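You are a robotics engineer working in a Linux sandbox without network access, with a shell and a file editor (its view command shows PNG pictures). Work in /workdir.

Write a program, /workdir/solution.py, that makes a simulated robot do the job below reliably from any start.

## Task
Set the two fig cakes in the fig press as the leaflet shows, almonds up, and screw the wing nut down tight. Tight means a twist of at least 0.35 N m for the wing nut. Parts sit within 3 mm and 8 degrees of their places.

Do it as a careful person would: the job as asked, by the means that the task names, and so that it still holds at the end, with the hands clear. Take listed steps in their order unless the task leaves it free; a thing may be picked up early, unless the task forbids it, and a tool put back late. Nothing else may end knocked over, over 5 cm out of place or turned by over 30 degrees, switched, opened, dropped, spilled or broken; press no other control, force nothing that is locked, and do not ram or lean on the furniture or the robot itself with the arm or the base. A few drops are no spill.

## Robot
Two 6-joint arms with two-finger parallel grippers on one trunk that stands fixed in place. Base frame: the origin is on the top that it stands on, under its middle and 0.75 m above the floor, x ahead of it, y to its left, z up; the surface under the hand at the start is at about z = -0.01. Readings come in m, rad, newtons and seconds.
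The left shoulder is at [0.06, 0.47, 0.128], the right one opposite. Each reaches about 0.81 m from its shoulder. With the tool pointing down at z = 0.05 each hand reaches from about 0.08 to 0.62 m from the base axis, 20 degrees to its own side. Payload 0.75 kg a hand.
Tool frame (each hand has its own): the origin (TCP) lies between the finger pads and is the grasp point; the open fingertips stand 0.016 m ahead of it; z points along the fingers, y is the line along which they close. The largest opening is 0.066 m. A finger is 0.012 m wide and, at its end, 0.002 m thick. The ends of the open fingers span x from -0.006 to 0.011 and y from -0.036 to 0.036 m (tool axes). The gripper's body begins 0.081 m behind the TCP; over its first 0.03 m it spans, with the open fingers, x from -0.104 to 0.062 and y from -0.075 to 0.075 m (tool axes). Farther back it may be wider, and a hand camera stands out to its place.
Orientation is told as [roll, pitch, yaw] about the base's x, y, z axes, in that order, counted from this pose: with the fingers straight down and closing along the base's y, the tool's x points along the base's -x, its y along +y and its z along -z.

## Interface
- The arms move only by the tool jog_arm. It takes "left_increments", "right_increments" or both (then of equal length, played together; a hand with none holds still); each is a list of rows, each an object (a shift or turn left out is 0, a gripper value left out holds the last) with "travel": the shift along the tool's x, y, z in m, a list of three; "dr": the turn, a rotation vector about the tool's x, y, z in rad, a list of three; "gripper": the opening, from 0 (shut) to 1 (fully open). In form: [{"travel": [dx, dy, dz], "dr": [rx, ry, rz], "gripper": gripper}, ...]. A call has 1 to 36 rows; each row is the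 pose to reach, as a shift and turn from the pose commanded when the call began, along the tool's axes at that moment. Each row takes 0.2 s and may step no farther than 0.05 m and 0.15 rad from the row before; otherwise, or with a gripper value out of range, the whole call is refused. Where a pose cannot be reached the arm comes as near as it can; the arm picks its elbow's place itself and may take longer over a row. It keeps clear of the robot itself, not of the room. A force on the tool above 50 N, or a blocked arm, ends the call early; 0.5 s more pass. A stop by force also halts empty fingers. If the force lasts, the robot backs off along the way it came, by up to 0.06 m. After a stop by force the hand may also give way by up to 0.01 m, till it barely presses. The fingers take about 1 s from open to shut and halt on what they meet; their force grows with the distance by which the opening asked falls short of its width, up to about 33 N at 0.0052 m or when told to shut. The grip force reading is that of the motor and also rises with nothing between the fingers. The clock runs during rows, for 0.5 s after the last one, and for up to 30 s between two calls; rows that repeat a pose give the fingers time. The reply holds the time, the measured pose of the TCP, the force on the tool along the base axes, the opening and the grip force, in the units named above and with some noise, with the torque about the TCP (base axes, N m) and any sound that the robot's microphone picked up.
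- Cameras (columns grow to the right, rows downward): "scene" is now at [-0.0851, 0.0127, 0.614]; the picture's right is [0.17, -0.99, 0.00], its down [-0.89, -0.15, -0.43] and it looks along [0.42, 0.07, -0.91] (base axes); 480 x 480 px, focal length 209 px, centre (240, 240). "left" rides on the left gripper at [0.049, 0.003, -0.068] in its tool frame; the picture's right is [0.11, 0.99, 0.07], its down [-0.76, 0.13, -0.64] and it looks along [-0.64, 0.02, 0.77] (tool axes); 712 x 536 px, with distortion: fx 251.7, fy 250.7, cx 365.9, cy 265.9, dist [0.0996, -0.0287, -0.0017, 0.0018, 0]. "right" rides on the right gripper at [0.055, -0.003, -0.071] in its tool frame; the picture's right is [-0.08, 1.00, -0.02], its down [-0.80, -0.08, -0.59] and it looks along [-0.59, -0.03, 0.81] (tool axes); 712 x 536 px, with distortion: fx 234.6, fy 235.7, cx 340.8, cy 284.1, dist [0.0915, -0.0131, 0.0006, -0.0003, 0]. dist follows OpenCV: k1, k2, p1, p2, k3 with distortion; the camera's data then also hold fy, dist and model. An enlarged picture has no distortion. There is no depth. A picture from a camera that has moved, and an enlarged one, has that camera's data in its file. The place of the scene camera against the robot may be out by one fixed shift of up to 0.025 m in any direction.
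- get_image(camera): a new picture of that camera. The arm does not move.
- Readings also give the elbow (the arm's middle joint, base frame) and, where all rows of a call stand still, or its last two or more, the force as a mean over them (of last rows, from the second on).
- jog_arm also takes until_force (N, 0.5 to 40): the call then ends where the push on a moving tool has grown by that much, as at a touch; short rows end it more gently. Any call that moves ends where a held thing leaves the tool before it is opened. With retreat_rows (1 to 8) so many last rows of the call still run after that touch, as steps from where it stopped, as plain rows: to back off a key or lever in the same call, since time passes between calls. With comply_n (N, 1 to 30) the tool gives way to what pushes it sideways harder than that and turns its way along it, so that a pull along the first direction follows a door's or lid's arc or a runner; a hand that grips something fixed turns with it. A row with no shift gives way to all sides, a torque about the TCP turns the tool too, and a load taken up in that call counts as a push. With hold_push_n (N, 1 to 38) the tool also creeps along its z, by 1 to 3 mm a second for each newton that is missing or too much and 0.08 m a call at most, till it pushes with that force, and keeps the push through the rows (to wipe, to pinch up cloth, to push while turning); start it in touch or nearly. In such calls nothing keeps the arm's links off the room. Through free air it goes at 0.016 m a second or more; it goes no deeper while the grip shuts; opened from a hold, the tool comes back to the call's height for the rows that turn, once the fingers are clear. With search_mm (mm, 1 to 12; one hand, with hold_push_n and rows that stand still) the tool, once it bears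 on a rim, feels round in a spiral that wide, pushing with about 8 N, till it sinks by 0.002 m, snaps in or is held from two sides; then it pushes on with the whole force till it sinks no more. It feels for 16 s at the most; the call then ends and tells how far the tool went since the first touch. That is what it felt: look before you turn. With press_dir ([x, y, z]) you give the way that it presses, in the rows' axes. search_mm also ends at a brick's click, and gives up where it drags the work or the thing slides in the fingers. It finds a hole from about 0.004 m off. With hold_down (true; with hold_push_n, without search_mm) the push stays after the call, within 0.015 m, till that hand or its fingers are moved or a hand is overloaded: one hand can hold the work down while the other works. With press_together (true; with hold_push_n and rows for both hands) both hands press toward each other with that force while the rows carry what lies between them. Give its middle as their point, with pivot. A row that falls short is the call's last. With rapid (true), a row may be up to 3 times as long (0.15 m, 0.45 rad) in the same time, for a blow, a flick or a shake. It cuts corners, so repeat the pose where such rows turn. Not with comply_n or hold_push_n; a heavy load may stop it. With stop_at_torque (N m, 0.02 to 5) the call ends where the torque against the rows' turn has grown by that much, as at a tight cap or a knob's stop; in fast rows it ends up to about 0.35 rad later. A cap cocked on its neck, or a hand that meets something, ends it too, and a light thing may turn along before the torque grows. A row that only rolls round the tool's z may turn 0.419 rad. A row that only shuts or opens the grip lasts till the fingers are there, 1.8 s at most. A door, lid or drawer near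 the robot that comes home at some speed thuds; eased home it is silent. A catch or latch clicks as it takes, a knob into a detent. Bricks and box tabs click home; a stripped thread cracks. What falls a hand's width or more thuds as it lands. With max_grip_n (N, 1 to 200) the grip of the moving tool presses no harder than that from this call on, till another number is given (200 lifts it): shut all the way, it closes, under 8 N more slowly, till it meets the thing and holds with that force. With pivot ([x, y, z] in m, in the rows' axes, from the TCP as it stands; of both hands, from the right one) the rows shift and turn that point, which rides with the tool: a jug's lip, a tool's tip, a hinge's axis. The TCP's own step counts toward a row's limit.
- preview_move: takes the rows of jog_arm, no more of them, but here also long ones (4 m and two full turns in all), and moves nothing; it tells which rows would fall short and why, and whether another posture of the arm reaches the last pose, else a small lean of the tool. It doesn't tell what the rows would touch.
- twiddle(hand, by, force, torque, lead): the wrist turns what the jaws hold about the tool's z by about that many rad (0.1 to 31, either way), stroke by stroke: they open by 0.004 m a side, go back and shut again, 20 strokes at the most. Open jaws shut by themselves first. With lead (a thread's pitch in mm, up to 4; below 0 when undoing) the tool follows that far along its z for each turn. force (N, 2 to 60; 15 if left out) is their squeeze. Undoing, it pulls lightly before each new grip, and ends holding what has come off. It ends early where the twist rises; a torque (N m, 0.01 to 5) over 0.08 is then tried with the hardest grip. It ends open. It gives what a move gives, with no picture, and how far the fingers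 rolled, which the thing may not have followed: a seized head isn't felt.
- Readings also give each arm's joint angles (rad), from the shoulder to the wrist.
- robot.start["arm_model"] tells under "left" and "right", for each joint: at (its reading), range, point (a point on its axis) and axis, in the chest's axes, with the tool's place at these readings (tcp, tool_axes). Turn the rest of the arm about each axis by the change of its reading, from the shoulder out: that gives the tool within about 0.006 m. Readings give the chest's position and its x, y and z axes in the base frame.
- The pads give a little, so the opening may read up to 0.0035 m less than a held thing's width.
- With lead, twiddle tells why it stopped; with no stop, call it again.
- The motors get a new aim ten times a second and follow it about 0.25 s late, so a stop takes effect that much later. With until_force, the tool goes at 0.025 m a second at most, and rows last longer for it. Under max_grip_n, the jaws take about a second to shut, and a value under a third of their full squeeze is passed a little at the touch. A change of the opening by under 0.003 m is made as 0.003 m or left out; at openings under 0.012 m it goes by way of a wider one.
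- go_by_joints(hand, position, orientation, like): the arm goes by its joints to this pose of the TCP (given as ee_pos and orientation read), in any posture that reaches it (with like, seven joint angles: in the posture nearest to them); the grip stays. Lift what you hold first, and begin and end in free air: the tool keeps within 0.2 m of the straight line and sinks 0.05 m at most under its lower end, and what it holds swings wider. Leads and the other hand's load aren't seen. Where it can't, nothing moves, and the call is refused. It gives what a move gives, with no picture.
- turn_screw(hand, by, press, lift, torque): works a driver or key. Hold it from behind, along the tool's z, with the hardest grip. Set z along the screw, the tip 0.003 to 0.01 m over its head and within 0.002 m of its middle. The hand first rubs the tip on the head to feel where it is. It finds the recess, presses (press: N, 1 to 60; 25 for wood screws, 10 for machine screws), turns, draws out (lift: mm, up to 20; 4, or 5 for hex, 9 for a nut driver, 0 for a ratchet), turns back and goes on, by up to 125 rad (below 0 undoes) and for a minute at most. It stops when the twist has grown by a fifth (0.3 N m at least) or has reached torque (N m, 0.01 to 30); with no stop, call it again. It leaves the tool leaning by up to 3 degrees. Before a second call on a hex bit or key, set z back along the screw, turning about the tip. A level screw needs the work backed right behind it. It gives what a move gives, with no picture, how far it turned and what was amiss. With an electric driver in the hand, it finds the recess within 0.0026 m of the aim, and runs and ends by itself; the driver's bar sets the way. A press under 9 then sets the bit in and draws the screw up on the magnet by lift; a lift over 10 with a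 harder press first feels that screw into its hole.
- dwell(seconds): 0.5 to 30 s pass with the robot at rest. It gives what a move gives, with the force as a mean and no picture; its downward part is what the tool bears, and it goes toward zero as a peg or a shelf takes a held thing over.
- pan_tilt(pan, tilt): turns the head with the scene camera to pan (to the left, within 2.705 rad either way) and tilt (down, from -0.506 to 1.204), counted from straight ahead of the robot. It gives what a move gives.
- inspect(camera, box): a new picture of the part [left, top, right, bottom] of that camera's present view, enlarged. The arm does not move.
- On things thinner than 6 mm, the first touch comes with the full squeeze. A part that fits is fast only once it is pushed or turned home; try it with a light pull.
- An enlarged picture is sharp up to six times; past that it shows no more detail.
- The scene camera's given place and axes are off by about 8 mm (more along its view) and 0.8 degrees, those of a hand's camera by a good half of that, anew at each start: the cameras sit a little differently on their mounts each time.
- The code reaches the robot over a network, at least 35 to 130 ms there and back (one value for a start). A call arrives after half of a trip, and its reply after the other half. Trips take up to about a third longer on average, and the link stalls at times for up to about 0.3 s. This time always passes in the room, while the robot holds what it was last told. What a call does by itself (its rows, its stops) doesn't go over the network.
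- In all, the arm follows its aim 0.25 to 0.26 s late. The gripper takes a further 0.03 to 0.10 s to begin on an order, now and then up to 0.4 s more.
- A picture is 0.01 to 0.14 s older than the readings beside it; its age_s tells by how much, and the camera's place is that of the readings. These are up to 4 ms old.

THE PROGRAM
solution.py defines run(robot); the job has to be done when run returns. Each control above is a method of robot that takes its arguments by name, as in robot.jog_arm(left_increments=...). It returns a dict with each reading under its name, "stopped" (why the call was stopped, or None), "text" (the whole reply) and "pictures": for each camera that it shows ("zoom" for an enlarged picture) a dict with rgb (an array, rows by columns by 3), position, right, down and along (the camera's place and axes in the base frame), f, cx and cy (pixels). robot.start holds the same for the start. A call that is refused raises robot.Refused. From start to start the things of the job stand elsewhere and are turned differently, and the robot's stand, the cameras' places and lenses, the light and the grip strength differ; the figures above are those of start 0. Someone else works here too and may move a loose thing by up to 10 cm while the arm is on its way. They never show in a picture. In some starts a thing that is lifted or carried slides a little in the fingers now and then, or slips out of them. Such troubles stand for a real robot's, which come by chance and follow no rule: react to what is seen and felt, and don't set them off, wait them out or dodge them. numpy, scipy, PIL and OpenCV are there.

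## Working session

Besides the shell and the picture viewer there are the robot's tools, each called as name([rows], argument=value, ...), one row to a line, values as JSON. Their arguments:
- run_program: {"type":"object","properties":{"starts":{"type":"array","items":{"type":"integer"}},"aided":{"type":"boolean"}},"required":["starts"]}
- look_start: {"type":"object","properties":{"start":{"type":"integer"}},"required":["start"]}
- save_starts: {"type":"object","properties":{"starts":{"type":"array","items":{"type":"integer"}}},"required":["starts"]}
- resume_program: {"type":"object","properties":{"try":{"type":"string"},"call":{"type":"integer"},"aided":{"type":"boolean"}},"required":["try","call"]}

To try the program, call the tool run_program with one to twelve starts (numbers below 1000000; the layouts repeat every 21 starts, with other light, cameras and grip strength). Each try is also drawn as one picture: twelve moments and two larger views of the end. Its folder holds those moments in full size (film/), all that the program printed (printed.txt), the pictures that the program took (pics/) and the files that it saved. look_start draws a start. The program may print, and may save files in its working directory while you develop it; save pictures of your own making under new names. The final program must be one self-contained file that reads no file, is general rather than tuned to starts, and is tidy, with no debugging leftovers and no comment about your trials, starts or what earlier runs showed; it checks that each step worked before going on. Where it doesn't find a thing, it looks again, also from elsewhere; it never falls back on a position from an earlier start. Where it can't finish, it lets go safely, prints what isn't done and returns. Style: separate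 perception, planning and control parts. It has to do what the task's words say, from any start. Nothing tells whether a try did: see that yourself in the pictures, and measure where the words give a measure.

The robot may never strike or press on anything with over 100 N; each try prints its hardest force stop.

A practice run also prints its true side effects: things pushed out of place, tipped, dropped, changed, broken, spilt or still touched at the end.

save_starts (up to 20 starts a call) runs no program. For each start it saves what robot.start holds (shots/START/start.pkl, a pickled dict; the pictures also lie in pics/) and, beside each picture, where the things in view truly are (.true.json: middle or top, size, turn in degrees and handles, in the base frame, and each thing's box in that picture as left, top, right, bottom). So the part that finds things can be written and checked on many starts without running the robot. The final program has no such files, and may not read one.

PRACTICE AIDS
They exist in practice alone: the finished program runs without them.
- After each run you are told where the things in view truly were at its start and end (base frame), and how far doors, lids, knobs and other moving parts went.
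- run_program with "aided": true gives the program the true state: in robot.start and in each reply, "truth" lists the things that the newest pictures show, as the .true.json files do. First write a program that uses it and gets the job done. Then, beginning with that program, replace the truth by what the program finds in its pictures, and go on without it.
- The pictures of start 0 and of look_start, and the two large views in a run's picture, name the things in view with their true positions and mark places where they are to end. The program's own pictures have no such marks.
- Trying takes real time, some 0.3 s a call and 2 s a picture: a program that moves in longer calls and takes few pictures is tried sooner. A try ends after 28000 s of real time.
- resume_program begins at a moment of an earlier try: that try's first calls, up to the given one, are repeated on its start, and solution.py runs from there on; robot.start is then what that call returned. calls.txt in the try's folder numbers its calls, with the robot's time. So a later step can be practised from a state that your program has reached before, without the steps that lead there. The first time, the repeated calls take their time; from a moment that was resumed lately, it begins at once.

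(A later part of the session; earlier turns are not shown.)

View /workdir/runs/040_start320/film.png

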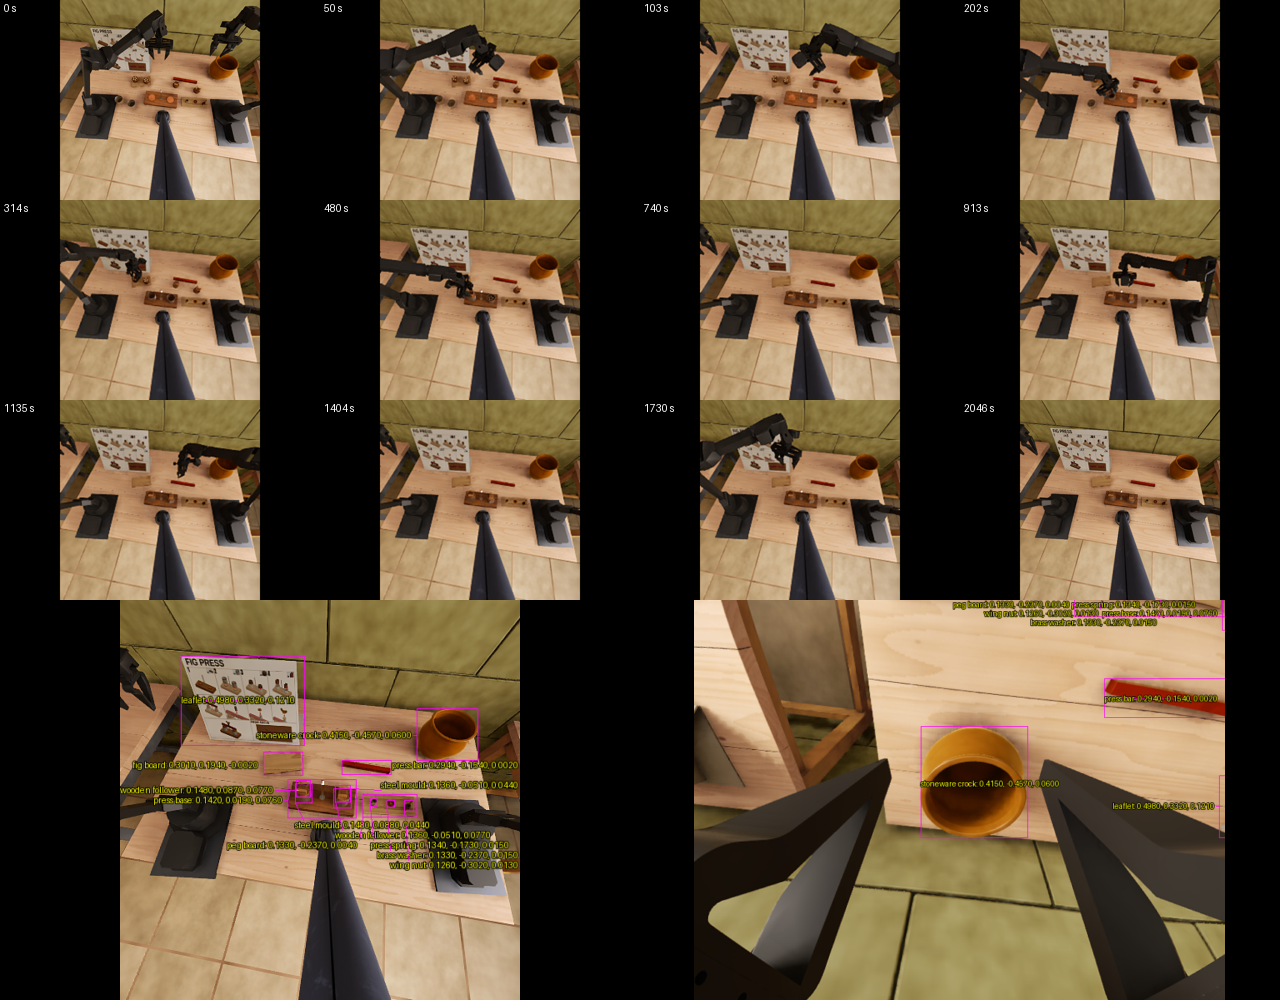

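```bash
cd /workdir && cp -r src src_bak_040 && ls runs/040_start320 && ls runs/040_start320/pics | wc -l && ls runs/040_start320/pics | tail -20 && cat src/25_fit.py
```

```text
calls.txt
film
film.png
pics
printed.txt
solution.py
2252
990_zoom.json
990_zoom.png
991_zoom.json
991_zoom.png
992_zoom.json
992_zoom.png
993_zoom.json
993_zoom.png
994_zoom.json
994_zoom.png
995_zoom.json
995_zoom.png
996_zoom.json
996_zoom.png
997_zoom.json
997_zoom.png
998_zoom.json
998_zoom.png
999_zoom.json
999_zoom.png
# ======================================================================================
# Perception: fitting a shape to the edges in pictures
# ======================================================================================

def find_edges(view, pixels, normals, reach, most=6):
    """Colour steps across each outline point: their offsets in pixels and strengths, 0 to 1."""
    offsets = np.arange(-int(reach) - 2, int(reach) + 3)
    spots = (pixels[:, None] + offsets[:, None] * normals[:, None]).astype(np.float32)
    dx, dy = [cv2.remap(slope, spots, None, cv2.INTER_LINEAR) for slope in slopes_of(view)]
    nx, ny = normals[:, 0, None, None], normals[:, 1, None, None]
    across = np.linalg.norm(dx * nx + dy * ny, axis=-1)
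    along = np.linalg.norm(dy * nx - dx * ny, axis=-1)[:, 1:-1]
    before, here, after = across[:, :-2], across[:, 1:-1], across[:, 2:]
    step = np.maximum(here - 1.5 * along, 0) * (here > before) * (here >= after)
    places = offsets[1:-1] + np.clip(0.5 * (before - after) / (before - 2 * here + after - 1e-9), -1, 1)
    best = np.argsort(-step, axis=1)[:, :most]
    step = np.take_along_axis(step, best, axis=1)
    return np.take_along_axis(places, best, axis=1), step / (step + 0.015)


def outline_evidence(thing, view, others, reach, spacing):
    """For each outline point in sight: how it moves with the thing, and the edges found near it.

    Moves are a shift, a turn and a growth about the thing's middle. Offsets are in m.
    """
    points, tangents = thing.outline(view.eye, spacing)
    seen = view.project(points)[1]
    for other in others:
        seen &= ~other.hides(points, view.eye)
    for rider in view.riders:
        seen &= ~rider.hides(points, view.eye, 0.8)
    points, tangents = points[seen], tangents[seen]
    if len(points) < 4:
        return None
    pixels = view.project(points)[0]
    flow = (view.project(points[:, None] + 1e-5 * np.eye(3))[0] - pixels[:, None]) / 1e-5
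    normals = unit(np.einsum("ni,nij->nj", tangents, flow))[:, ::-1] * (1, -1)
    push = np.einsum("nij,nj->ni", flow, normals)
    pixel = 1 / np.linalg.norm(push, axis=1)
    push, arms = unit(push), points - thing.middle()
    moves = np.column_stack([push, np.cross(arms, push), np.sum(arms * push, axis=1)])
    places, strengths = find_edges(view, pixels, normals, max(reach / np.median(pixel), 3))
    return moves, places * pixel[:, None], strengths, pixel


def moved(thing, step):
    middle = thing.middle()
    rotation, growth = turn(step[3:6]), 1 + step[6]
    position = middle + step[:3] + growth * rotation @ (thing.position - middle)
    return replace(thing, frame=pose(position, rotation @ thing.frame[:3, :3]),
                   scale=thing.scale * growth)


def best_random_step(moves, places, strengths, home, width, tolerance, rng):
    """Searches, with shrinking random steps, for the step that lays most points on edges."""
    best = np.zeros(moves.shape[1])
    span = np.abs(places).max() + 3 * tolerance
    marks = np.linspace(-span, span, 161)
    for shrink, count in ((1.0, 3000), (0.45, 800), (0.2, 800), (0.1, 400)):
        blurred = tolerance * (0.4 + 1.2 * shrink)
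        table = np.max(strengths[..., None] * np.exp(
            -0.5 * ((places[..., None] - marks) / blurred) ** 2), axis=1)
        steps = np.vstack([best, best + width * shrink * rng.normal(size=(count, len(best)))])
        slots = np.clip((steps @ moves.T + span) * (80 / span) + 0.5, 0, 160).astype(int)
        scores = table[np.arange(len(table)), slots].mean(axis=1)
        best = steps[np.argmax(scores - 0.002 * np.sum((steps - home) ** 2, axis=1))]
    return best


def fit(thing, views, freedom, others=(), points=350, in_sight=0.15):
    """Moves a thing until its outline lies on the pictures' edges.

    Each row of freedom is a likely error of the first guess: a shift, a turn and a growth.
    The quality of the result is the share of its outline that edges bear out.
    """
    rng = np.random.default_rng(0)
    others = [other for other in others if other is not thing]
    spacing = max(len(thing.outline(views[0].eye, 2.0)[0]) * 2.0 / points, 0.5)
    points = len(thing.outline(views[0].eye, spacing)[0])
    doubt = np.linalg.norm(freedom * ([1] * 3 + [0.7 * thing.radius()] * 4), axis=1).max()
    gone, quality = np.zeros(len(freedom)), 0.0
    for width in (1.0, 0.35, 0.12, 0.0, 0.0):
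        found = [outline_evidence(thing, view, others, 3 * width * doubt + 1.2 * MM, spacing)
                 for view in views]
        if not any(found):
            return replace(thing, quality=0.0)
        moves, places, strengths, pixel = joined([part for part in found if part])
        moves, step = moves @ freedom.T, np.zeros(len(freedom))
        fine = np.hypot(0.6 * pixel, 0.15 * MM)
        if width:
            tolerance = max(0.3 * width * doubt, np.median(fine))
            step = best_random_step(moves, places, strengths, -gone, width, tolerance, rng)
        for loose in (2.0, 1.5, 1.0, 1.0) if width < 0.2 else ():
            misses = places - (moves @ step)[:, None]
            support = strengths * np.exp(-0.5 * (misses / (loose * fine[:, None])) ** 2)
            miss = np.take_along_axis(misses, support.argmax(axis=1)[:, None], axis=1)[:, 0]
            weighted = moves.T * support.max(axis=1) / fine ** 2 * 0.3
            step = step + np.linalg.solve(weighted @ moves + np.eye(len(step)),
                                          weighted @ miss - gone - step)
            quality = support.max(axis=1).sum() / max(len(miss), in_sight * points)
        thing, gone = moved(thing, step @ freedom), gone + step
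    return replace(thing, quality=quality)


def freedom(level=0.0, height=0.0, tilt=0.0, yaw=0.0, growth=0.0):
    rows = np.diag([level, level, height, tilt, tilt, yaw, growth])
    return rows[rows.any(axis=1)]


def along_sight(thing, camera, length):
    """The freedom of a thing to be nearer to a camera, or farther from it."""
    return np.append(length * unit(thing.middle() - camera[:3, 3]), np.zeros(4))


def best_fit(guesses, views, doubt, others=()):
    """The one of several first guesses that the pictures bear out best."""
    return max((fit(guess, views, doubt, others, points=200) for guess in guesses),
               key=lambda found: found.quality)


def shows_coils(spring, views):
    """Whether a picture shows many strong edges across the axis of what is taken for a spring."""
    def sixth_strongest(view):
        first, last = view.project(spring.outward([(0, 0, 2), (0, 0, 28)]))[0]
        reach = max(np.linalg.norm(last - first) / 2, 3)
        return find_edges(view, (first + last)[None] / 2, unit(last - first)[None], reach)[1].min()

    return max(map(sixth_strongest, views)) > 0.7


def with_hole(bar, views):
    """The bar, shifted along its length, of which its long edges tell nothing, until its hole lies as it is seen."""
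    if bar.frame[2, 2] < 0:
        bar = bar.at(bar.frame @ pose(18 * bar.scale * MM * UP, about(0, np.pi)))
    guesses = [replace(bar, solids=BAR_HOLE, frame=bar.frame @ pose((x * MM, 0, 0))) for x in range(-96, 97, 6)]
    hole = best_fit(guesses, views, np.pad((bar.frame[:3, :3] * (2.5, 0.5, 0.5)).T * MM, ((0, 0), (0, 4))))
    if hole.quality < 0.38 and np.linalg.norm(hole.position - bar.position) > 2 * MM:
        raise Trouble("the bar's hole is not seen")
    return bar.at(hole.frame)


def with_almonds(cake, views):
    """The cake, turned end for end and about its axis so that its almonds lie as they are seen."""
    ends = [cake, cake.at(cake.frame @ pose(CAKE_TOP * cake.scale * MM * UP, about(0, np.pi)))]
    near, view = max(itertools.product(ends, views),
                     key=lambda pair: pair[0].frame[:3, 2] @ unit(pair[1].eye - cake.middle()))
    angles = np.arange(0, 360, 6) * DEG
    colours = view.sample(near.outward(about(2, angles) @ (ALMOND_RING, 0, CAKE_TOP))[None])[0][0]
    wave = np.mean(np.log(colours + 10.0).mean(axis=-1) * np.exp(5j * angles))
    if abs(wave) < 0.05:
        return ends[near is cake]
    return near.at(near.frame @ pose(rotation=about(2, np.angle(wave) / 5)))
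```

```bash
cd /workdir && grep -n "left the tool\|stopped" runs/040_start320/calls.txt | head; sed -n 1,5p runs/040_start320/calls.txt | cut -c1-200; cat src/10_parts.py src/05_solids.py
```

```text
1 2.8 s jog_arm
2 4.6 s go_by_joints
3 6.5 s jog_arm
4 7.8 s go_by_joints
5 7.8 s get_image
# ======================================================================================
# The things of the job, drawn in mm at their nominal size, each with its foot at z = 0
# ======================================================================================

def mirrored(outline):
    return [np.array(outline) * (side, 1) for side in SIDES]


def oval(x, z, long, short):
    angles = np.arange(16) * np.pi / 8
    return np.column_stack([x + long * np.cos(angles), short * np.sin(angles), np.full(16, z)])


def leaflet_print():
    """Points on and around the leaflet's face, and whether there is white paper at each."""
    x, up = np.mgrid[-245:246:14, -35:340:14].reshape(2, -1)
    sheet, *drawings = [(left < x) & (x < right) & (low < up) & (up < high) for left, right, low, high in (
        (-210, 210, 0, 301), (23, 179, 13, 78), (-140, -62, 22, 72), (-183, -113, 193, 225), (-97, 60, 97, 115))]
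    return np.column_stack([x, up * np.sin(28 * DEG), up * np.cos(28 * DEG)]), sheet & ~np.any(drawings, axis=0)


def boss(x):
    return [Drum((25.7, PLATE_TOP), (25.7, BOSS_TOP - 1.4), x=x, foot_shows=False),
            Drum((25.7, BOSS_TOP - 1.4), (24.6, BOSS_TOP), x=x, foot_shows=False)]


PLATE_TOP, BOSS_TOP, BOSS_X, BAR_TOP, STUD_TOP = 28, 34, 70, 114, 167.5
CAKE_WIDTH, CAKE_TOP, ALMOND_RING = 50, 26.2, 13.5
STUD_TIP = [Drum((4, 148), (4, STUD_TOP - 3), foot_shows=False),
            Drum((4, STUD_TOP - 3), (2.7, STUD_TOP), foot_shows=False)]
ALMONDS = [line for axes in about(2, np.arange(5) * 72 * DEG)
           for line in loop(oval(ALMOND_RING, CAKE_TOP + 0.6, 5.8, 3.4) @ axes.T)]

BAR_HOLE = [Drum((4.7, 17.9), (4.7, 18), foot_shows=False)]
PEGS = [Drum((3, 8), (3, 24)), Drum((4, 8), (4, 22), x=65)]

SHAPES = {
    "base": [box((-124.2, 124.2), (-54.4, 54.4), (0, PLATE_TOP - 2)), *boss(BOSS_X), *boss(-BOSS_X),
             Drum((11.1, PLATE_TOP), (11.1, 31), foot_shows=False),
             Drum((3.8, 31), (3.9, 148), foot_shows=False), *STUD_TIP],
    "mould": [Drum((29.4, 0), (29.4, 48), bore=27)],
    "cake": [Drum((25, 0), (25, 24)), Drum((25, 24), (23, CAKE_TOP), foot_shows=False, marks=ALMONDS)],
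    "follower": [Drum((25.5, 0), (25.5, 17)), box((-15, 15), (-10.5, 10.5), (17, 34)),
                 *[extruded(cheek, 0, -15, 15) for cheek in mirrored(
                     [(10.4, 17), (19.9, 17), (19.9, 44.5), (18.4, 46), (11.9, 46), (10.4, 44.5)])]],
    "bar": [box((-100, 100), (-10, 10), (0, 18), loop(oval(0, 18, 4.7, 4.7)) + loop(oval(0, 0, 4.7, 4.7)))],
    "spring": [Drum((8.7, 0), (8.7, 30), bore=4.7)],
    "washer": [Drum((13, 0), (13, 5), bore=4.5)],
    "nut": [Drum((10.3, 0), (9, 14.7), bore=4.3),
            *[extruded(wing, 1, -1.65, 1.65) for wing in mirrored(
                [(8, 3.2), (19.2, 5.5), (27, 16.7), (24.5, 26), (15.8, 26), (8, 11.3)])]],
    "peg board": [box((-100, 100), (-40, 40), (0, 8))],
    "fig board": [box((-85, 85), (-44.5, 44.5), (0, 10))],
    "crock": [Drum((62, 0), (86, 73)), Drum((86, 73), (74, 145), bore=64, foot_shows=False)],
    "leaflet": [extruded([(0, 0), (192, 0), (141.4, 266)], 0, -210, 210)],
}

# From afar, a spring on its side is known by its coils rather than by its outline.
COILS = [line for z in np.linspace(1.5, 28.5, 8) for line in loop(oval(0, z, 8.6, 8.6))]
LYING_SHAPES = {**SHAPES, "spring": [Drum((8.4, 0), (8.4, 30), bore=4.7, marks=COILS)]}

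# The turn about its own z after which a thing looks the same again; 0 for round things.
PERIODS = {"base": np.pi, "mould": 0, "cake": 72 * DEG, "follower": np.pi, "bar": np.pi, "spring": 0,
           "washer": 0, "nut": np.pi, "peg board": np.pi, "fig board": np.pi, "crock": 0}


def finger_pieces(width, first, second):
    """Both fingers between two cuts, each given as x from, x to, inner y, outer y and z."""
    def cut(side, x0, x1, inner, outer, z):
        return [(x, side * (width / MM / 2 + y), z)
                for x, y in ((x0, inner), (x1, inner), (x1, outer), (x0, outer))]

    return [Prism(cut(side, *first), cut(side, *second)) for side in SIDES]


OPENING = 66 * MM
FINGER_TIP, FINGER_KNUCKLE, FINGER_ROOT = (
    (-1.3, 8.7, 0, 0.2, 16), (-18.2, 17.6, 4.6, 23.6, -31), (-30, 33, 7.8, 25.5, -64))
HAND_BODY = [box((-36, 20), (-74, 74), (-100, -64)), box((-108, -36), (-25, 25), (-135, -81)),
             Drum((42, -230), (42, -100))]
HAND_CAMERA = box((40, 64), (-12, 12), (-95, -64))
ARM_FOOT = [box((-160, 106), (-110, 110), (-10, -4)), Drum((108, 0), (108, 76)), Drum((80, 0), (80, 95)),
            Drum((58, 0), (58, 170)), box((-160, 0), (-55, 55), (0, 75))]
MAST = [Drum((52, -10), (52, 50)), extruded([(35, 0), (-130, 600), (-200, 600), (-35, 0)], 1, -35, 35)]
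ROBOT_BODY = [Thing("robot", ARM_FOOT, pose((0.06, y, 0))) for y in 0.47 * SIDES] + [Thing("robot", MAST, pose())]


def hand_shape(width):
    return (finger_pieces(width, FINGER_TIP, FINGER_KNUCKLE)
            + finger_pieces(width, FINGER_KNUCKLE, FINGER_ROOT) + HAND_BODY)


class Prism:
    """A convex solid between two polygons with matching corners; marks are lines drawn on it."""

    bore = None

    def __init__(self, first, second, marks=()):
        first, second = np.asarray(first, float), np.asarray(second, float)
        self.marks = list(marks)
        self.corners = np.vstack([first, second])
        self.middle = self.corners.mean(axis=0)
        ahead = np.roll(np.arange(len(first)), -1)
        caps = [np.cross(cap, cap[ahead]).sum(axis=0) for cap in (first, second)]
        normals = unit(np.vstack([np.cross(first[ahead] - first, second - first)] + caps))
        anchors = np.vstack([first, first[0], second[0]])
        normals *= np.sign(np.sum(normals * (anchors - self.middle), axis=1, keepdims=True))
        self.planes = normals, np.sum(normals * anchors, axis=1)
        self.lines = [*zip(first, first[ahead]), *zip(second, second[ahead]), *zip(first, second)]

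    def moved(self, x, z):
        return Prism(*np.split(self.corners + (x, 0, z), 2), [np.add(mark, (x, 0, z)) for mark in self.marks])

    def edges(self, eye, spacing):
        """Points along the solid's edges, hidden ones too, and the edges' directions there."""
        return dotted(self.lines + self.marks, spacing)

    def distance(self, points):
        """About how far points are outside; below 0 inside."""
        outside = (points @ self.planes[0].T - self.planes[1]).max(axis=-1)
        return outside if self.bore is None else np.maximum(outside, -self.bore.distance(points))

    def span(self, points, eye, swell):
        """The shares of the way from each point to the eye where it enters and leaves the solid."""
        gap = self.planes[1] + swell - points @ self.planes[0].T
        rate = (eye - points) @ self.planes[0].T + 1e-12
        share = gap / rate
        return np.where(rate < 0, share, 0).max(axis=1), np.where(rate > 0, share, 1).min(axis=1)

    def hides(self, points, eye, swell):
        """Whether the solid, swollen a little, stands between each point and the eye."""
        enter, leave = self.span(points, eye, swell)
        inside = leave - enter
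        if self.bore is not None:
            first, last = self.bore.span(points, eye, -swell)
            inside -= np.maximum(np.minimum(leave, last) - np.maximum(enter, first), 0)
        return inside > 1e-5


class Drum(Prism):
    """An upright cylinder or cone, with or without a bore; low and high are (radius, height)."""

    def __init__(self, low, high, bore=0.0, x=0.0, foot_shows=True, marks=()):
        self.low, self.high, self.x = low, high, x
        self.bore_radius, self.foot_shows = bore, foot_shows
        super().__init__(self._ring(*low, 24)[0], self._ring(*high, 24)[0], marks)
        self.rings = [high] + [low] * foot_shows
        if bore:
            self.bore = Drum((1.01 * bore, -999), (1.01 * bore, 999), x=x)
            self.rings += [(bore, height) for _, height in self.rings]

    def moved(self, x, z):
        return Drum(np.add(self.low, (0, z)), np.add(self.high, (0, z)), self.bore_radius, self.x + x,
                    self.foot_shows, [np.add(mark, (x, 0, z)) for mark in self.marks])

    def _ring(self, radius, height, count):
        axes = about(2, np.arange(count) * 2 * np.pi / count)
        return radius * axes[..., 0] + (self.x, 0, height), axes[..., 1]

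    def edges(self, eye, spacing):
        parts = [self._ring(r, z, max(int(2 * np.pi * r / spacing), 8)) for r, z in self.rings]
        (r0, z0), (r1, z1) = self.low, self.high
        ratio = (r0 + (r1 - r0) * (eye[2] - z0) / (z1 - z0)) / np.hypot(eye[0] - self.x, eye[1])
        sides = about(2, np.arctan2(eye[1], eye[0] - self.x) + np.arccos(np.clip(ratio, -1, 1)) * SIDES)
        flanks = [(r0 * side + (self.x, 0, z0), r1 * side + (self.x, 0, z1)) for side in sides[..., 0]]
        return joined(parts + [dotted(flanks * int(abs(ratio) < 1) + self.marks, spacing)])


def joined(parts):
    return tuple(np.concatenate(column) for column in zip(*parts))


def dotted(lines, spacing):
    """Evenly spaced points along a list of lines, and the lines' directions there."""
    starts, ends = np.reshape(lines, (-1, 2, 3)).swapaxes(0, 1)
    reached = np.cumsum(np.linalg.norm(ends - starts, axis=1))
    marks = np.arange(spacing / 2, reached.max(initial=0), spacing)
    line = np.searchsorted(reached, marks)
    directions = unit(ends - starts)[line]
    return ends[line] - directions * (reached[line] - marks)[:, None], directions


def loop(points):
    return list(zip(points, np.roll(points, -1, axis=0)))


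def extruded(outline, axis, low, high, marks=()):
    """A polygon drawn out along a coordinate axis."""
    return Prism(*[np.insert(np.asarray(outline, float), axis, at, axis=1) for at in (low, high)], marks)


def box(x, y, z, marks=()):
    return extruded([(x[0], y[0]), (x[1], y[0]), (x[1], y[1]), (x[0], y[1])], 2, *z, marks)


@dataclass(eq=False)
class Thing:
    """A shape, which is a list of solids drawn in mm, at a pose and a scale."""

    kind: str
    solids: list
    frame: np.ndarray
    scale: float = 1.0
    quality: float = 0.0

    @property
    def position(self):
        return self.frame[:3, 3]

    def at(self, frame):
        return replace(self, frame=frame)

    def outward(self, points):
        return carry(self.frame, np.asarray(points, float) * (self.scale * MM))

    def inward(self, points):
        return carry(inverse(self.frame), points) / (self.scale * MM)

    def corners(self):
        return self.outward(np.vstack([solid.corners for solid in self.solids]))

    def middle(self):
        corners = np.vstack([solid.corners for solid in self.solids])
        return self.outward((corners.min(axis=0) + corners.max(axis=0)) / 2)

    def radius(self):
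        return np.linalg.norm(self.corners() - self.middle(), axis=1).max()

    def distance(self, points):
        local = self.inward(points)
        return np.min([solid.distance(local) for solid in self.solids], axis=0) * self.scale * MM

    def hides(self, points, eye, swell=-0.15):
        points, eye = self.inward(points), self.inward(eye)
        return np.any([solid.hides(points, eye, swell) for solid in self.solids], axis=0)

    def outline(self, eye, spacing):
        """The points of its edges that an eye sees, about spacing mm apart in its view, and their directions."""
        points, tangents = joined([solid.edges(self.inward(eye), spacing) for solid in self.solids])
        rays, points = points - self.inward(eye), self.outward(points)
        seen = np.flatnonzero(~self.hides(points, eye))
        cells = np.round(unit(rays[seen]) * np.linalg.norm(rays.mean(axis=0)) / (0.7 * spacing))
        seen = seen[np.unique(cells @ (1, 1e4, 1e8), return_index=True)[1]]
        return points[seen], tangents[seen] @ self.frame[:3, :3].T
```

```bash
cd /workdir && cat src/40_plan.py src/45_leaflet.py
```

```text
# ======================================================================================
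# Planning
# ======================================================================================

def skin(solids, spacing):
    """Points, in m, along the edges and just under the faces of solids drawn in mm."""
    points = []
    for solid in solids:
        lines = [np.linspace(low, high, int((high - low) / spacing) + 2)
                 for low, high in zip(solid.corners.min(axis=0), solid.corners.max(axis=0))]
        grid = np.stack(np.meshgrid(*lines), axis=-1).reshape(-1, 3)
        points += [grid[np.abs(solid.distance(grid)) < 0.15 * spacing], solid.corners]
    return MM * np.vstack(points)


BODY_POINTS = skin(HAND_BODY + [HAND_CAMERA], 9)


def hand_points(width):
    lines = [line for finger in hand_shape(width)[:4] for line in finger.lines]
    tips = np.vstack([finger.corners[:4] for finger in hand_shape(width + 3 * MM)[:2]])
    return np.vstack([MM * tips, MM * dotted(lines, 7)[0], BODY_POINTS])


class Relief:
    """A height map of the table, against which the hand and its load are kept clear.

    Ground far from everything that was seen counts as taken up by unknown things. The map is kept
    widened by several margins; in the last, which is for travel, the robot's body is swollen too.
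    """

    CELL, CORNER, SHAPE = 2 * MM, np.array([-0.3, -0.85]), (600, 850)
    MARGINS = np.array([2, 5, 9, 14, 22]) * MM
    UNKNOWN_HEIGHT, KNOWN_BORDER, BODY_SWELL, TRAVEL_GAP = 0.17, 0.12, 1.15, 18 * MM

    def __init__(self, world, without=None):
        self.table = world.table
        hull = self.cells(world.ground())[:, ::-1].astype(np.int32)
        away = cv2.distanceTransform(cv2.fillConvexPoly(np.ones(self.SHAPE, np.uint8), hull, 0),
                                     cv2.DIST_L2, 3) * self.CELL
        self.heights = (world.table + self.UNKNOWN_HEIGHT * (away > self.KNOWN_BORDER)).astype(np.float32)
        for thing in world.things:
            if thing is not without:
                self._draw(thing)
        if without is not None:
            foot = without.corners()[:, 2].min()
            self.heights[np.abs(self.heights - foot) < 5 * MM] = foot
        self.widened = [self._widen(margin) for margin in self.MARGINS]
        for part in ROBOT_BODY:
            self._draw(replace(part, scale=self.BODY_SWELL))
        self.widened.append(self._widen(self.MARGINS[-1]))

    def _widen(self, margin):
        size = 2 * round(margin / self.CELL) + 1
        return cv2.dilate(self.heights, cv2.getStructuringElement(cv2.MORPH_ELLIPSE, (size, size)))

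    def cells(self, points):
        return np.clip((points[..., :2] - self.CORNER) / self.CELL + 0.5,
                       0, np.array(self.SHAPE) - 1).astype(int)

    def _draw(self, thing):
        for solid in thing.solids:
            cells = self.cells(thing.outward(solid.corners))
            part = tuple(slice(low, high + 1) for low, high in zip(cells.min(axis=0), cells.max(axis=0)))
            places = self.CORNER + self.CELL * np.mgrid[part].reshape(2, -1).T
            below = np.insert(places, 2, -0.2, axis=1)
            enter, leave = solid.span(thing.inward(below), thing.inward(below + UP), 0.0)
            tops = np.where(leave > enter, leave - 0.2, -1).reshape(self.heights[part].shape)
            self.heights[part] = np.maximum(self.heights[part], tops)

    def under(self, points, level=0):
        """The greatest height within one of the margins of each point."""
        return self.widened[level].take(self.cells(points) @ (self.SHAPE[1], 1))

    def lifts(self, tools, points, levels=range(len(MARGINS))):
        """How far each tool pose has to rise to keep each margin; fingertips may come close."""
        spots = carry(tools, points)
        cells = self.cells(spots) @ (self.SHAPE[1], 1)
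        share = np.clip((FINGER_TIP[-1] * MM - points[:, 2]) / 0.08, 0.02, 1)
        return np.array([(self.widened[level].take(cells) + self.MARGINS[level] * share
                          - spots[..., 2]).max(axis=-1) for level in levels])

    def travel_lift(self, tools, points, level=-1):
        spots = carry(tools, points)
        return (self.under(spots, level) + self.TRAVEL_GAP - spots[..., 2]).max(axis=-1, initial=0)


@dataclass
class Hold:
    """Where the pads take a part (mm), along which of its axes they close, and on what width."""

    point: tuple
    axis: int
    width: float
    cost: float = 0.0


HOLDS = {
    "mould": [Hold((0, 0, 34), 0, 58.8), Hold((0, -27, 24), 2, 48, 6.0)],
    "cake": [Hold((0, 0, 21), 0, 50), Hold((0, 0, 14), 0, 50, 1.5), Hold((0, -8, 13), 2, CAKE_TOP, 6.0)],
    "follower": [Hold((0, 0, 35), 1, 39.8), Hold((0, 0, 28), 0, 30, 0.3)],
    "bar": [Hold((0, 0, 11), 1, 20), *[Hold((x, 0, 11), 1, 20, 1.5) for x in 18 * SIDES]],
    "spring": [Hold((0, 0, 22), 0, 17.4), Hold((0, 0, 15), 0, 17.4, 1.0), Hold((0, -3, 15), 2, 30, 6.0)],
    "washer": [Hold((0, 0, 2), 0, 26), Hold((0, 0, 6.9), 0, 26, 0.5), Hold((0, 0, 8), 0, 26, 1.2)],
    "nut": [Hold((-2.5, 0, 9.5), 1, 20), Hold((0, 0, 17), 0, 54, 9.0), Hold((0, 4, 17), 0, 54, 9.5),
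            Hold((0, -3, 7.3), 2, 14.7, 6.0)],
}
PAD, TIPS = np.array([(2.5, 0, 10), (3.7, 0, 16)]) * MM
GRASP_LEANS = np.unique(np.outer(SIDES, (0, 10, 20, 30, 40, 50, 65, 80, 95, 110, 130, 145))) * DEG
ALIKE_UPSIDE_DOWN = ("mould", "bar", "spring", "washer")


@dataclass
class Grasp:
    frame: np.ndarray
    width: float
    cost: float = 0.0

    @property
    def opening(self):
        return min(self.width + 12 * MM, OPENING)


@dataclass
class Seat:
    """Where a part is to go: its pose, the height over it at which the part first meets what
    guides it, and the greatest height from which it may be let go."""

    frame: np.ndarray
    entry: float = 0.0
    drop: float = 0.0
    plumb: bool = False

    def holds(self, thing):
        """Whether a part sits in the seat, as nearly as pictures can tell."""
        error = inverse(self.frame) @ thing.frame
        tilt = abs(wrap(tilt_of(error), np.pi * (1 if thing.kind in ALIKE_UPSIDE_DOWN else 2)))
        spin = abs(wrap(yaw_of(error), np.pi)) * (thing.kind in ("follower", "bar"))
        away = np.linalg.norm(thing.middle() - thing.at(self.frame).middle())
        return away < 4.5 * MM and tilt < 7 * DEG and spin < 6 * DEG


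@dataclass
class Move:
    cost: float
    hand: str = None
    grasp: Grasp = None
    seat: Seat = None


def grasps_of(thing):
    size, closing = thing.scale * MM, (about(2, np.pi / 2), np.eye(3), about(0, np.pi / 2))
    holds = [hold for hold in HOLDS[thing.kind] if hold.axis < 2 or on_its_side(thing.frame)]
    return [Grasp(pose(np.multiply(hold.point, size), closing[hold.axis] @ about(1, lean) @ TOOL_DOWN) @ pose(-PAD),
                  hold.width * size, hold.cost)
            for hold in holds for lean in GRASP_LEANS if hold.axis < 2 or abs(lean) < 35 * DEG]


def twins(kind):
    """The motions, in a part's own frame, after which it fills the same space."""
    step = 180 if PERIODS[kind] == np.pi else 15
    turns = pose(rotation=about(2, np.arange(0, 360, step) * DEG))
    if kind not in ALIKE_UPSIDE_DOWN:
        return turns
    flip = pose((0, 0, SHAPES[kind][0].corners[:, 2].max() * MM), about(0, np.pi))
    return np.concatenate([turns, turns @ flip])


def righted(thing):
    """A part that is left on the table as it comes to rest: if it leans but little, on its foot."""
    axis = thing.frame[:3, 2] * np.sign(thing.frame[2, 2])
    pivot = min(thing.corners(), key=lambda corner: corner[2])
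    tip = unit(np.cross(axis, UP)) * np.arccos(min(axis[2], 1)) * (axis[2] > 0.85)
    return thing.at(pose(pivot, turn(tip)) @ pose(-pivot) @ thing.frame)


def reach_cost(kin, tools):
    """Grows as the arm is stretched out or nears a limit; infinite where it does not reach."""
    q = kin.solve(tools)
    spare = kin.spare(q)
    cost = 4 * np.maximum(1.1 - q[..., 2], 0) ** 2 + 8 * np.maximum(0.35 - spare, 0) ** 2
    return np.where((spare > 0.08) & (q[..., 2] > 0.3) & (q[..., 4] > 0.3), cost, np.inf)


def body_cost(kin, tools, points):
    """Grows as the robot, by its own readings, takes the hand to come too near its body."""
    cost = np.zeros(len(tools))
    for part in ROBOT_BODY:
        if np.linalg.norm(tools[:, :3, 3] - part.position, axis=1).min() < 0.24:
            spots = carry(kin.flawless.tool(np.nan_to_num(kin.solve(tools))), points)
            cost += (np.maximum(16 * MM - part.distance(spots).min(axis=1), 0) / (3 * MM)) ** 2
    return cost


class Planner:
    """Chooses the hand, the grasp and, where one move will not do, a place to set a part down."""

    TIGHTNESS_COSTS = np.array([5.0, 2.2, 1.0, 0.35, 0.0])
    HOVER, DRAG, RELAY_COST, FAIR_COST = 0.035, 0.025, 2.0, 14.0

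    def __init__(self, world, arms, thing):
        self.world, self.arms, self.thing = world, arms, thing
        self.relief = Relief(world, without=thing)
        self.twins = twins(thing.kind)
        self.twins[:, :3, 3] *= thing.scale

    def rate(self, seat, grasp):
        """For a part at a seat: the tool's poses, and each hand's costs for them."""
        tools = seat.frame @ self.twins @ grasp.frame
        lean = np.arccos(np.clip(-tools[:, 2, 2], -1, 1))
        cost = np.where(lean < (8 if seat.plumb else 62) * DEG, (lean / (32 * DEG)) ** 2, np.inf)
        for failed in self.world.failed_grips:
            cost += 3 * (np.linalg.norm((tools - failed)[:, :3] * (0.03, 0.03, 0.03, 1), axis=(1, 2)) < 0.016)
        costs = np.array([cost + np.maximum(reach_cost(kin, tools),
                                            reach_cost(kin, raised(tools, seat.entry + self.HOVER)))
                          + 0.02 * np.abs(np.nan_to_num(kin.solve(tools)[:, 5]))
                          for kin in map(self.arms.get, HANDS)])
        some = np.isfinite(costs).any(axis=0)
        if some.any():
            points = hand_points(grasp.opening)
            lifts = np.maximum(self.relief.lifts(tools[some], points), 0)
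            options = np.where(lifts <= seat.drop, self.TIGHTNESS_COSTS[:, None] + 20 * lifts, np.inf)
            costs[:, some] += options.min(axis=0) + [body_cost(self.arms[hand], tools[some], points[::5])
                                                     for hand in HANDS]
            tools[some] = raised(tools[some], np.choose(options.argmin(axis=0), lifts))
        return tools, costs

    def best_tool(self, hand, seat, grasp):
        """The best pose of a hand to leave the part at a seat."""
        tools, costs = self.rate(seat, grasp)
        costs = costs[HANDS.index(hand)]
        if np.isinf(costs.min()):
            raise Trouble(f"the {self.thing.kind} cannot be set down as it is held")
        return tools[costs.argmin()]

    def _table(self, seat, grasps):
        """Costs by grasp, hand and twin."""
        return np.array([self.rate(seat, grasp)[1] + grasp.cost / 2 for grasp in grasps])

    def _best(self, grasps, taking, putting, seat):
        costs = taking.min(axis=2) + putting.min(axis=2)
        index, hand = np.unravel_index(costs.argmin(), costs.shape)
        twin = self.twins[taking[index, hand].argmin()]
        return Move(costs.min(), HANDS[hand], replace(grasps[index], frame=twin @ grasps[index].frame), seat)

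    def _free_places(self, rotation, near, count):
        """Free places on the bare table, by how near they are to the farthest of some points."""
        model = self.world.resting(self.thing.kind, rotation)
        round_ = PERIODS[model.kind] != np.pi and abs(rotation[2, 2]) > 0.99
        yaws = np.arange(0, 1 if round_ else 180 if rotation[2, 2] > 0.99 else 360, 20) * DEG
        spots = np.mgrid[0.06:0.5:0.012, -0.3:0.3:0.012, 0:1].reshape(3, -1).T
        frames = (pose(spots[:, None], about(2, yaws)) @ model.frame).reshape(-1, 4, 4)
        outline = carry(frames, skin(model.solids, 12)[::2] * model.scale)
        crowded = [self.relief.under(outline, level).max(axis=1) > self.world.table + 5.5 * MM
                   for level in (2, 4)]
        far = np.linalg.norm(frames[:, None, :2, 3] - np.array(near)[:, :2], axis=-1).max(axis=1)
        far = np.where(crowded[0], np.inf, far + 0.03 * crowded[1])
        for _ in range(count):
            best = frames[far.argmin()]
            if np.isfinite(far.min()):
                yield Seat(best, drop=7 * MM if model.kind == "washer" else 1 * MM)
            far[np.linalg.norm((frames - best)[:, :3] * (0.03, 0.03, 0.03, 1), axis=(1, 2)) < 0.025] = np.inf

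    def place_near(self, hand, tool, grasp):
        """A free place at which a hand can leave the part as it holds it."""
        options = [(self.rate(place, grasp)[1][HANDS.index(hand)].min() + 3 * number, place)
                   for number, rotation in enumerate(rests(self.thing.kind)[:2])
                   for near in ([tool[:3, 3]], [tool[:3, 3], self.arms[hand].shoulder])
                   for place in self._free_places(rotation, near, 25)]
        cost, place = min(options, key=lambda option: option[0], default=(np.inf, None))
        if np.isinf(cost):
            raise Trouble(f"there is no free place for the {self.thing.kind}")
        return place

    def open_ground(self, hand):
        """An upright pose of a hand, just over the table, as far from everything as can be."""
        room = cv2.distanceTransform((self.relief.heights < self.world.table + MM).astype(np.uint8), cv2.DIST_L2, 3)
        spots = np.mgrid[0.1:0.45:0.01, -0.45:0.45:0.01, 0:1].reshape(3, -1).T
        tools = pose(spots + (self.world.table + 22 * MM) * UP, TOOL_DOWN)
        costs = reach_cost(self.arms[hand], tools) - room[tuple(self.relief.cells(spots).T)]
        return tools[costs.argmin()]

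    def _relay_stages(self):
        """Sets of places at which to leave the part on its way, each a step farther from the seat:
        upright, leaning so that it drops onto its foot, and on its side."""
        kind, tilt = self.thing.kind, min(map(tilt_of, self.thing.frame @ self.twins))
        stages = [[np.eye(3)], [about(axis, 20 * DEG) for axis in range(1 + (PERIODS[kind] == np.pi))],
                  list(filter(on_its_side, rests(kind)))]
        spots = [([kin.shoulder for kin in self.arms.values()], 24), ([self.thing.position], 12)]
        for rotations in stages[:3 if tilt > 0.5 else 1]:
            yield [place for rotation in rotations for near, count in spots
                   for place in self._free_places(rotation, near, count)]

    def _taking(self, grasps, hands):
        costs = self._table(Seat(self.thing.frame), grasps)
        costs[:, [hand not in hands for hand in HANDS]] = np.inf
        return costs

    def _drag(self, hands):
        """A move that slides the part, under the shut fingertips, toward where there is more room."""
        thing, heights = self.thing, self.thing.corners()[:, 2]
        if thing.kind == "cake" or heights.min() > self.world.table + 14 * MM:
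            return Move(np.inf)
        top = inverse(thing.frame) @ pose(thing.middle() * LEVEL + (heights.max() + 2 * MM) * UP)
        grasps = [Grasp(top @ pose(rotation=about(2, yaw * DEG) @ about(1, lean * DEG) @ TOOL_DOWN) @ pose(-TIPS), 0)
                  for yaw in range(0, 360, 15) for lean in range(-30, 31, 15)]
        body = carry(thing.frame, skin(thing.solids, 6) * thing.scale)
        way = min(about(2, np.arange(0, 360, 20) * DEG) @ (self.DRAG, 0, 0), key=lambda shift: sum(
            np.mean(self.relief.under(body + share * shift, level) > heights.min() + 2 * MM)
            for share, level in ((0.2, 0), (0.5, 2), (1, 3), (1, 4))))
        seat = Seat(shifted(thing.frame, way))
        return self._best(grasps, self._taking(grasps, hands)[..., :1], self._table(seat, grasps)[..., :1], seat)

    def next_move(self, seat, hands=HANDS):
        """The best move of the part to its seat, or else toward it, by one of some hands."""
        grasps = grasps_of(self.thing)
        taking = self._taking(grasps, hands)
        finishing = self._table(seat, grasps)
        best = self._best(grasps, taking, finishing, seat)
        for places in self._relay_stages() if best.cost > taking.min() + finishing.min() + self.RELAY_COST else ():
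            for place in places:
                retaking = self._table(Seat(righted(self.thing.at(place.frame)).frame), grasps)
                onward = self._best(grasps, retaking, finishing, None).cost
                putting = self._table(place, grasps) + self.RELAY_COST + onward
                best = min(best, self._best(grasps, taking, putting, place), key=lambda move: move.cost)
                finishing = np.minimum(finishing, putting)
            if best.cost < self.FAIR_COST:
                break
        best = self._drag(hands) if np.isinf(best.cost) else best
        if np.isinf(best.cost):
            raise Trouble(f"there is no way to move the {self.thing.kind}")
        return best


def routes(kin, start, target, relief, points, level):
    """The ways, each with its length, by which an arm reaches a pose while it keeps one of the map's margins."""
    shares = np.linspace(0, 1, 41)
    direct = kin.tool(start + shares[:, None] * (kin.solve(target) - start))
    outward = unit((direct[:, :3, 3] - kin.shoulder) * LEVEL)
    for bulge in (0, -0.04, -0.09, -0.15, -0.22, 0.05, 0.1) if not np.isnan(direct).any() else ():
        tools = shifted(direct, bulge * np.sin(np.pi * shares)[:, None] * outward)
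        needed = relief.travel_lift(tools, points, level)
        along = np.cumsum(np.linalg.norm(np.diff(tools[:, :3, 3], axis=0, prepend=tools[:1, :3, 3]), axis=1)
                          + 1 * MM)
        lifts = np.max(needed - 1.2 * np.maximum(np.abs(along - along[:, None]) - 0.01, 0), axis=1)
        tools = np.concatenate([raised(tools[0], np.linspace(0, lifts[0], 5)), raised(tools, lifts),
                                raised(target, np.linspace(lifts[-1], needed[-1], 5))])
        path = kin.solve(tools)
        if kin.spare(path).min() > min(0.02, kin.spare(start) - 0.005) and path[:, 2].min() > 0.2:
            yield np.linalg.norm(np.diff(tools[:, :3, 3], axis=0) * (1, 1, 2), axis=1).sum(), path[1:]


def route(kin, start, target, relief, points):
    """Joint angles along which the hand and its load pass clear of everything to a pose,
    or to the lowest clear place over it; by a narrow margin only where they have to."""
    for level in (-1, 3, 2, 1):
        ways = list(routes(kin, start, target, relief, points, level))
        if ways:
            return min(ways, key=lambda way: way[0])[1]
    raise Trouble("there is no clear way for the arm")


def viewpoints(kin, tool, camera, thing, riders, others, relief, points):
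    """Two clear poses near a tool pose from which its camera sees a thing well, at an angle.

    The camera is given in the tool's frame, as are the riders: the hand and its load.
    """
    tools = shifted(tool, np.mgrid[-0.075:0.08:0.025, -0.075:0.08:0.025, 0:1].reshape(3, -1).T)
    tools = raised(tools, relief.travel_lift(tools, points))
    tools = tools[np.isfinite(reach_cost(kin, tools))]
    if len(tools) < 2:
        raise Trouble(f"there is no place from which to look at the {thing.kind}")
    eyes, scores = (tools @ camera.frame)[:, :3, 3], []
    for option, eye in zip(tools, eyes):
        outline = thing.outline(eye, thing.radius() / MM / 6)[0]
        local = carry(inverse(option), outline)
        pixels, seen = camera.project(local)
        seen &= np.all((pixels > 25) & (pixels < camera.size - 25), axis=1)
        for rider in riders:
            seen &= ~rider.hides(local, camera.eye, 4.0)
        for other in others:
            seen &= ~other.hides(outline, eye)
        detour = np.linalg.norm((option - tool)[:2, 3])
        scores.append(seen.mean() ** 2 / (np.linalg.norm(eye - thing.middle()) + 0.5 * detour))
    sights = unit(eyes - thing.middle())
    angles = np.minimum(np.linalg.norm(sights - sights[:, None], axis=-1), 0.45)
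    pair = np.unravel_index(np.argmax(np.outer(scores, scores) * angles), angles.shape)
    return sorted(tools[list(pair)], key=lambda option: -np.linalg.norm((option - tool)[:3, 3]))


def overhead(kin, point):
    """An upright tool pose at a point, with the camera looking away from the shoulder."""
    return pose(point, about(2, np.arctan2(*(point - kin.shoulder)[1::-1])) @ TOOL_DOWN)


def lookout(kin, bearing, distance, spin, lean=0, roll=0):
    """A tool pose high over the table: its bearing from the shoulder toward the middle (degrees),
    its distance (m), and the tool's turn, lean and roll (degrees)."""
    side = np.sign(kin.shoulder[1])
    facing = about(2, -side * bearing * DEG)
    leaning = about(2, side * spin * DEG) @ about(0, side * roll * DEG) @ about(1, -lean * DEG)
    return pose(kin.shoulder * LEVEL + facing @ (distance, 0, 0.24), facing @ leaning @ TOOL_DOWN)


CALIBRATION_POSTURES = [(65, 0.3, 0, -20, 0), (75, 0.46, 0, 0, 0), (55, 0.42, 70, -10, -10),
                        (75, 0.36, 150, 0, 0), (60, 0.22, 60, 10, -15), (80, 0.25, -40, 20, 15),
                        (55, 0.34, -90, -20, 0), (70, 0.47, -160, -20, 0), (70, 0.5, -60, 5, 15)]
LOOKOUTS = [(52, 0.48, -100), (28, 0.42, -130), (62, 0.42, 40)]


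@dataclass
class Place:
    """A place in the press: the part, its x on the base and its height there, the height at which
    the part first meets what guides it, and how far it may drop into the place (all in mm)."""

    kind: str
    x: float
    height: float
    entry: float
    drop: float = 0

    def seat(self, base):
        size = base.scale * MM
        return Seat(base.frame @ pose((self.x * size, 0, self.height * size)),
                    (self.entry - self.height) * size, self.drop * size, plumb=self.kind == "nut")


# The places in the leaflet's order. The nut's is where its thread takes.
PLACES = [*[Place("mould", x, PLATE_TOP, BOSS_TOP) for x in BOSS_X * SIDES],
          *[Place("cake", x, BOSS_TOP, 76, drop=34) for x in BOSS_X * SIDES],
          *[Place("follower", x, 62, 76) for x in BOSS_X * SIDES],
          Place("bar", 0, 96, STUD_TOP), Place("spring", 0, BAR_TOP, STUD_TOP, drop=15),
          Place("washer", 0, 144, STUD_TOP, drop=10), Place("nut", 0, 156.3, STUD_TOP)]
PITCH = 1.25 * MM


def choose_part(world, kind, seat):
    """The loose part for a seat: one that has stuck over it, or else the one on its side."""
    side = np.sign(seat.frame[1, 3] - world.base.position[1])
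    parts = [thing for thing in world.loose if thing.kind == kind]
    if not parts:
        raise Trouble(f"no {kind} was found")
    return max(parts, key=lambda thing: (np.linalg.norm((thing.middle() - seat.frame[:3, 3])[:2]) < 0.06,
                                         side * thing.position[1]))
```

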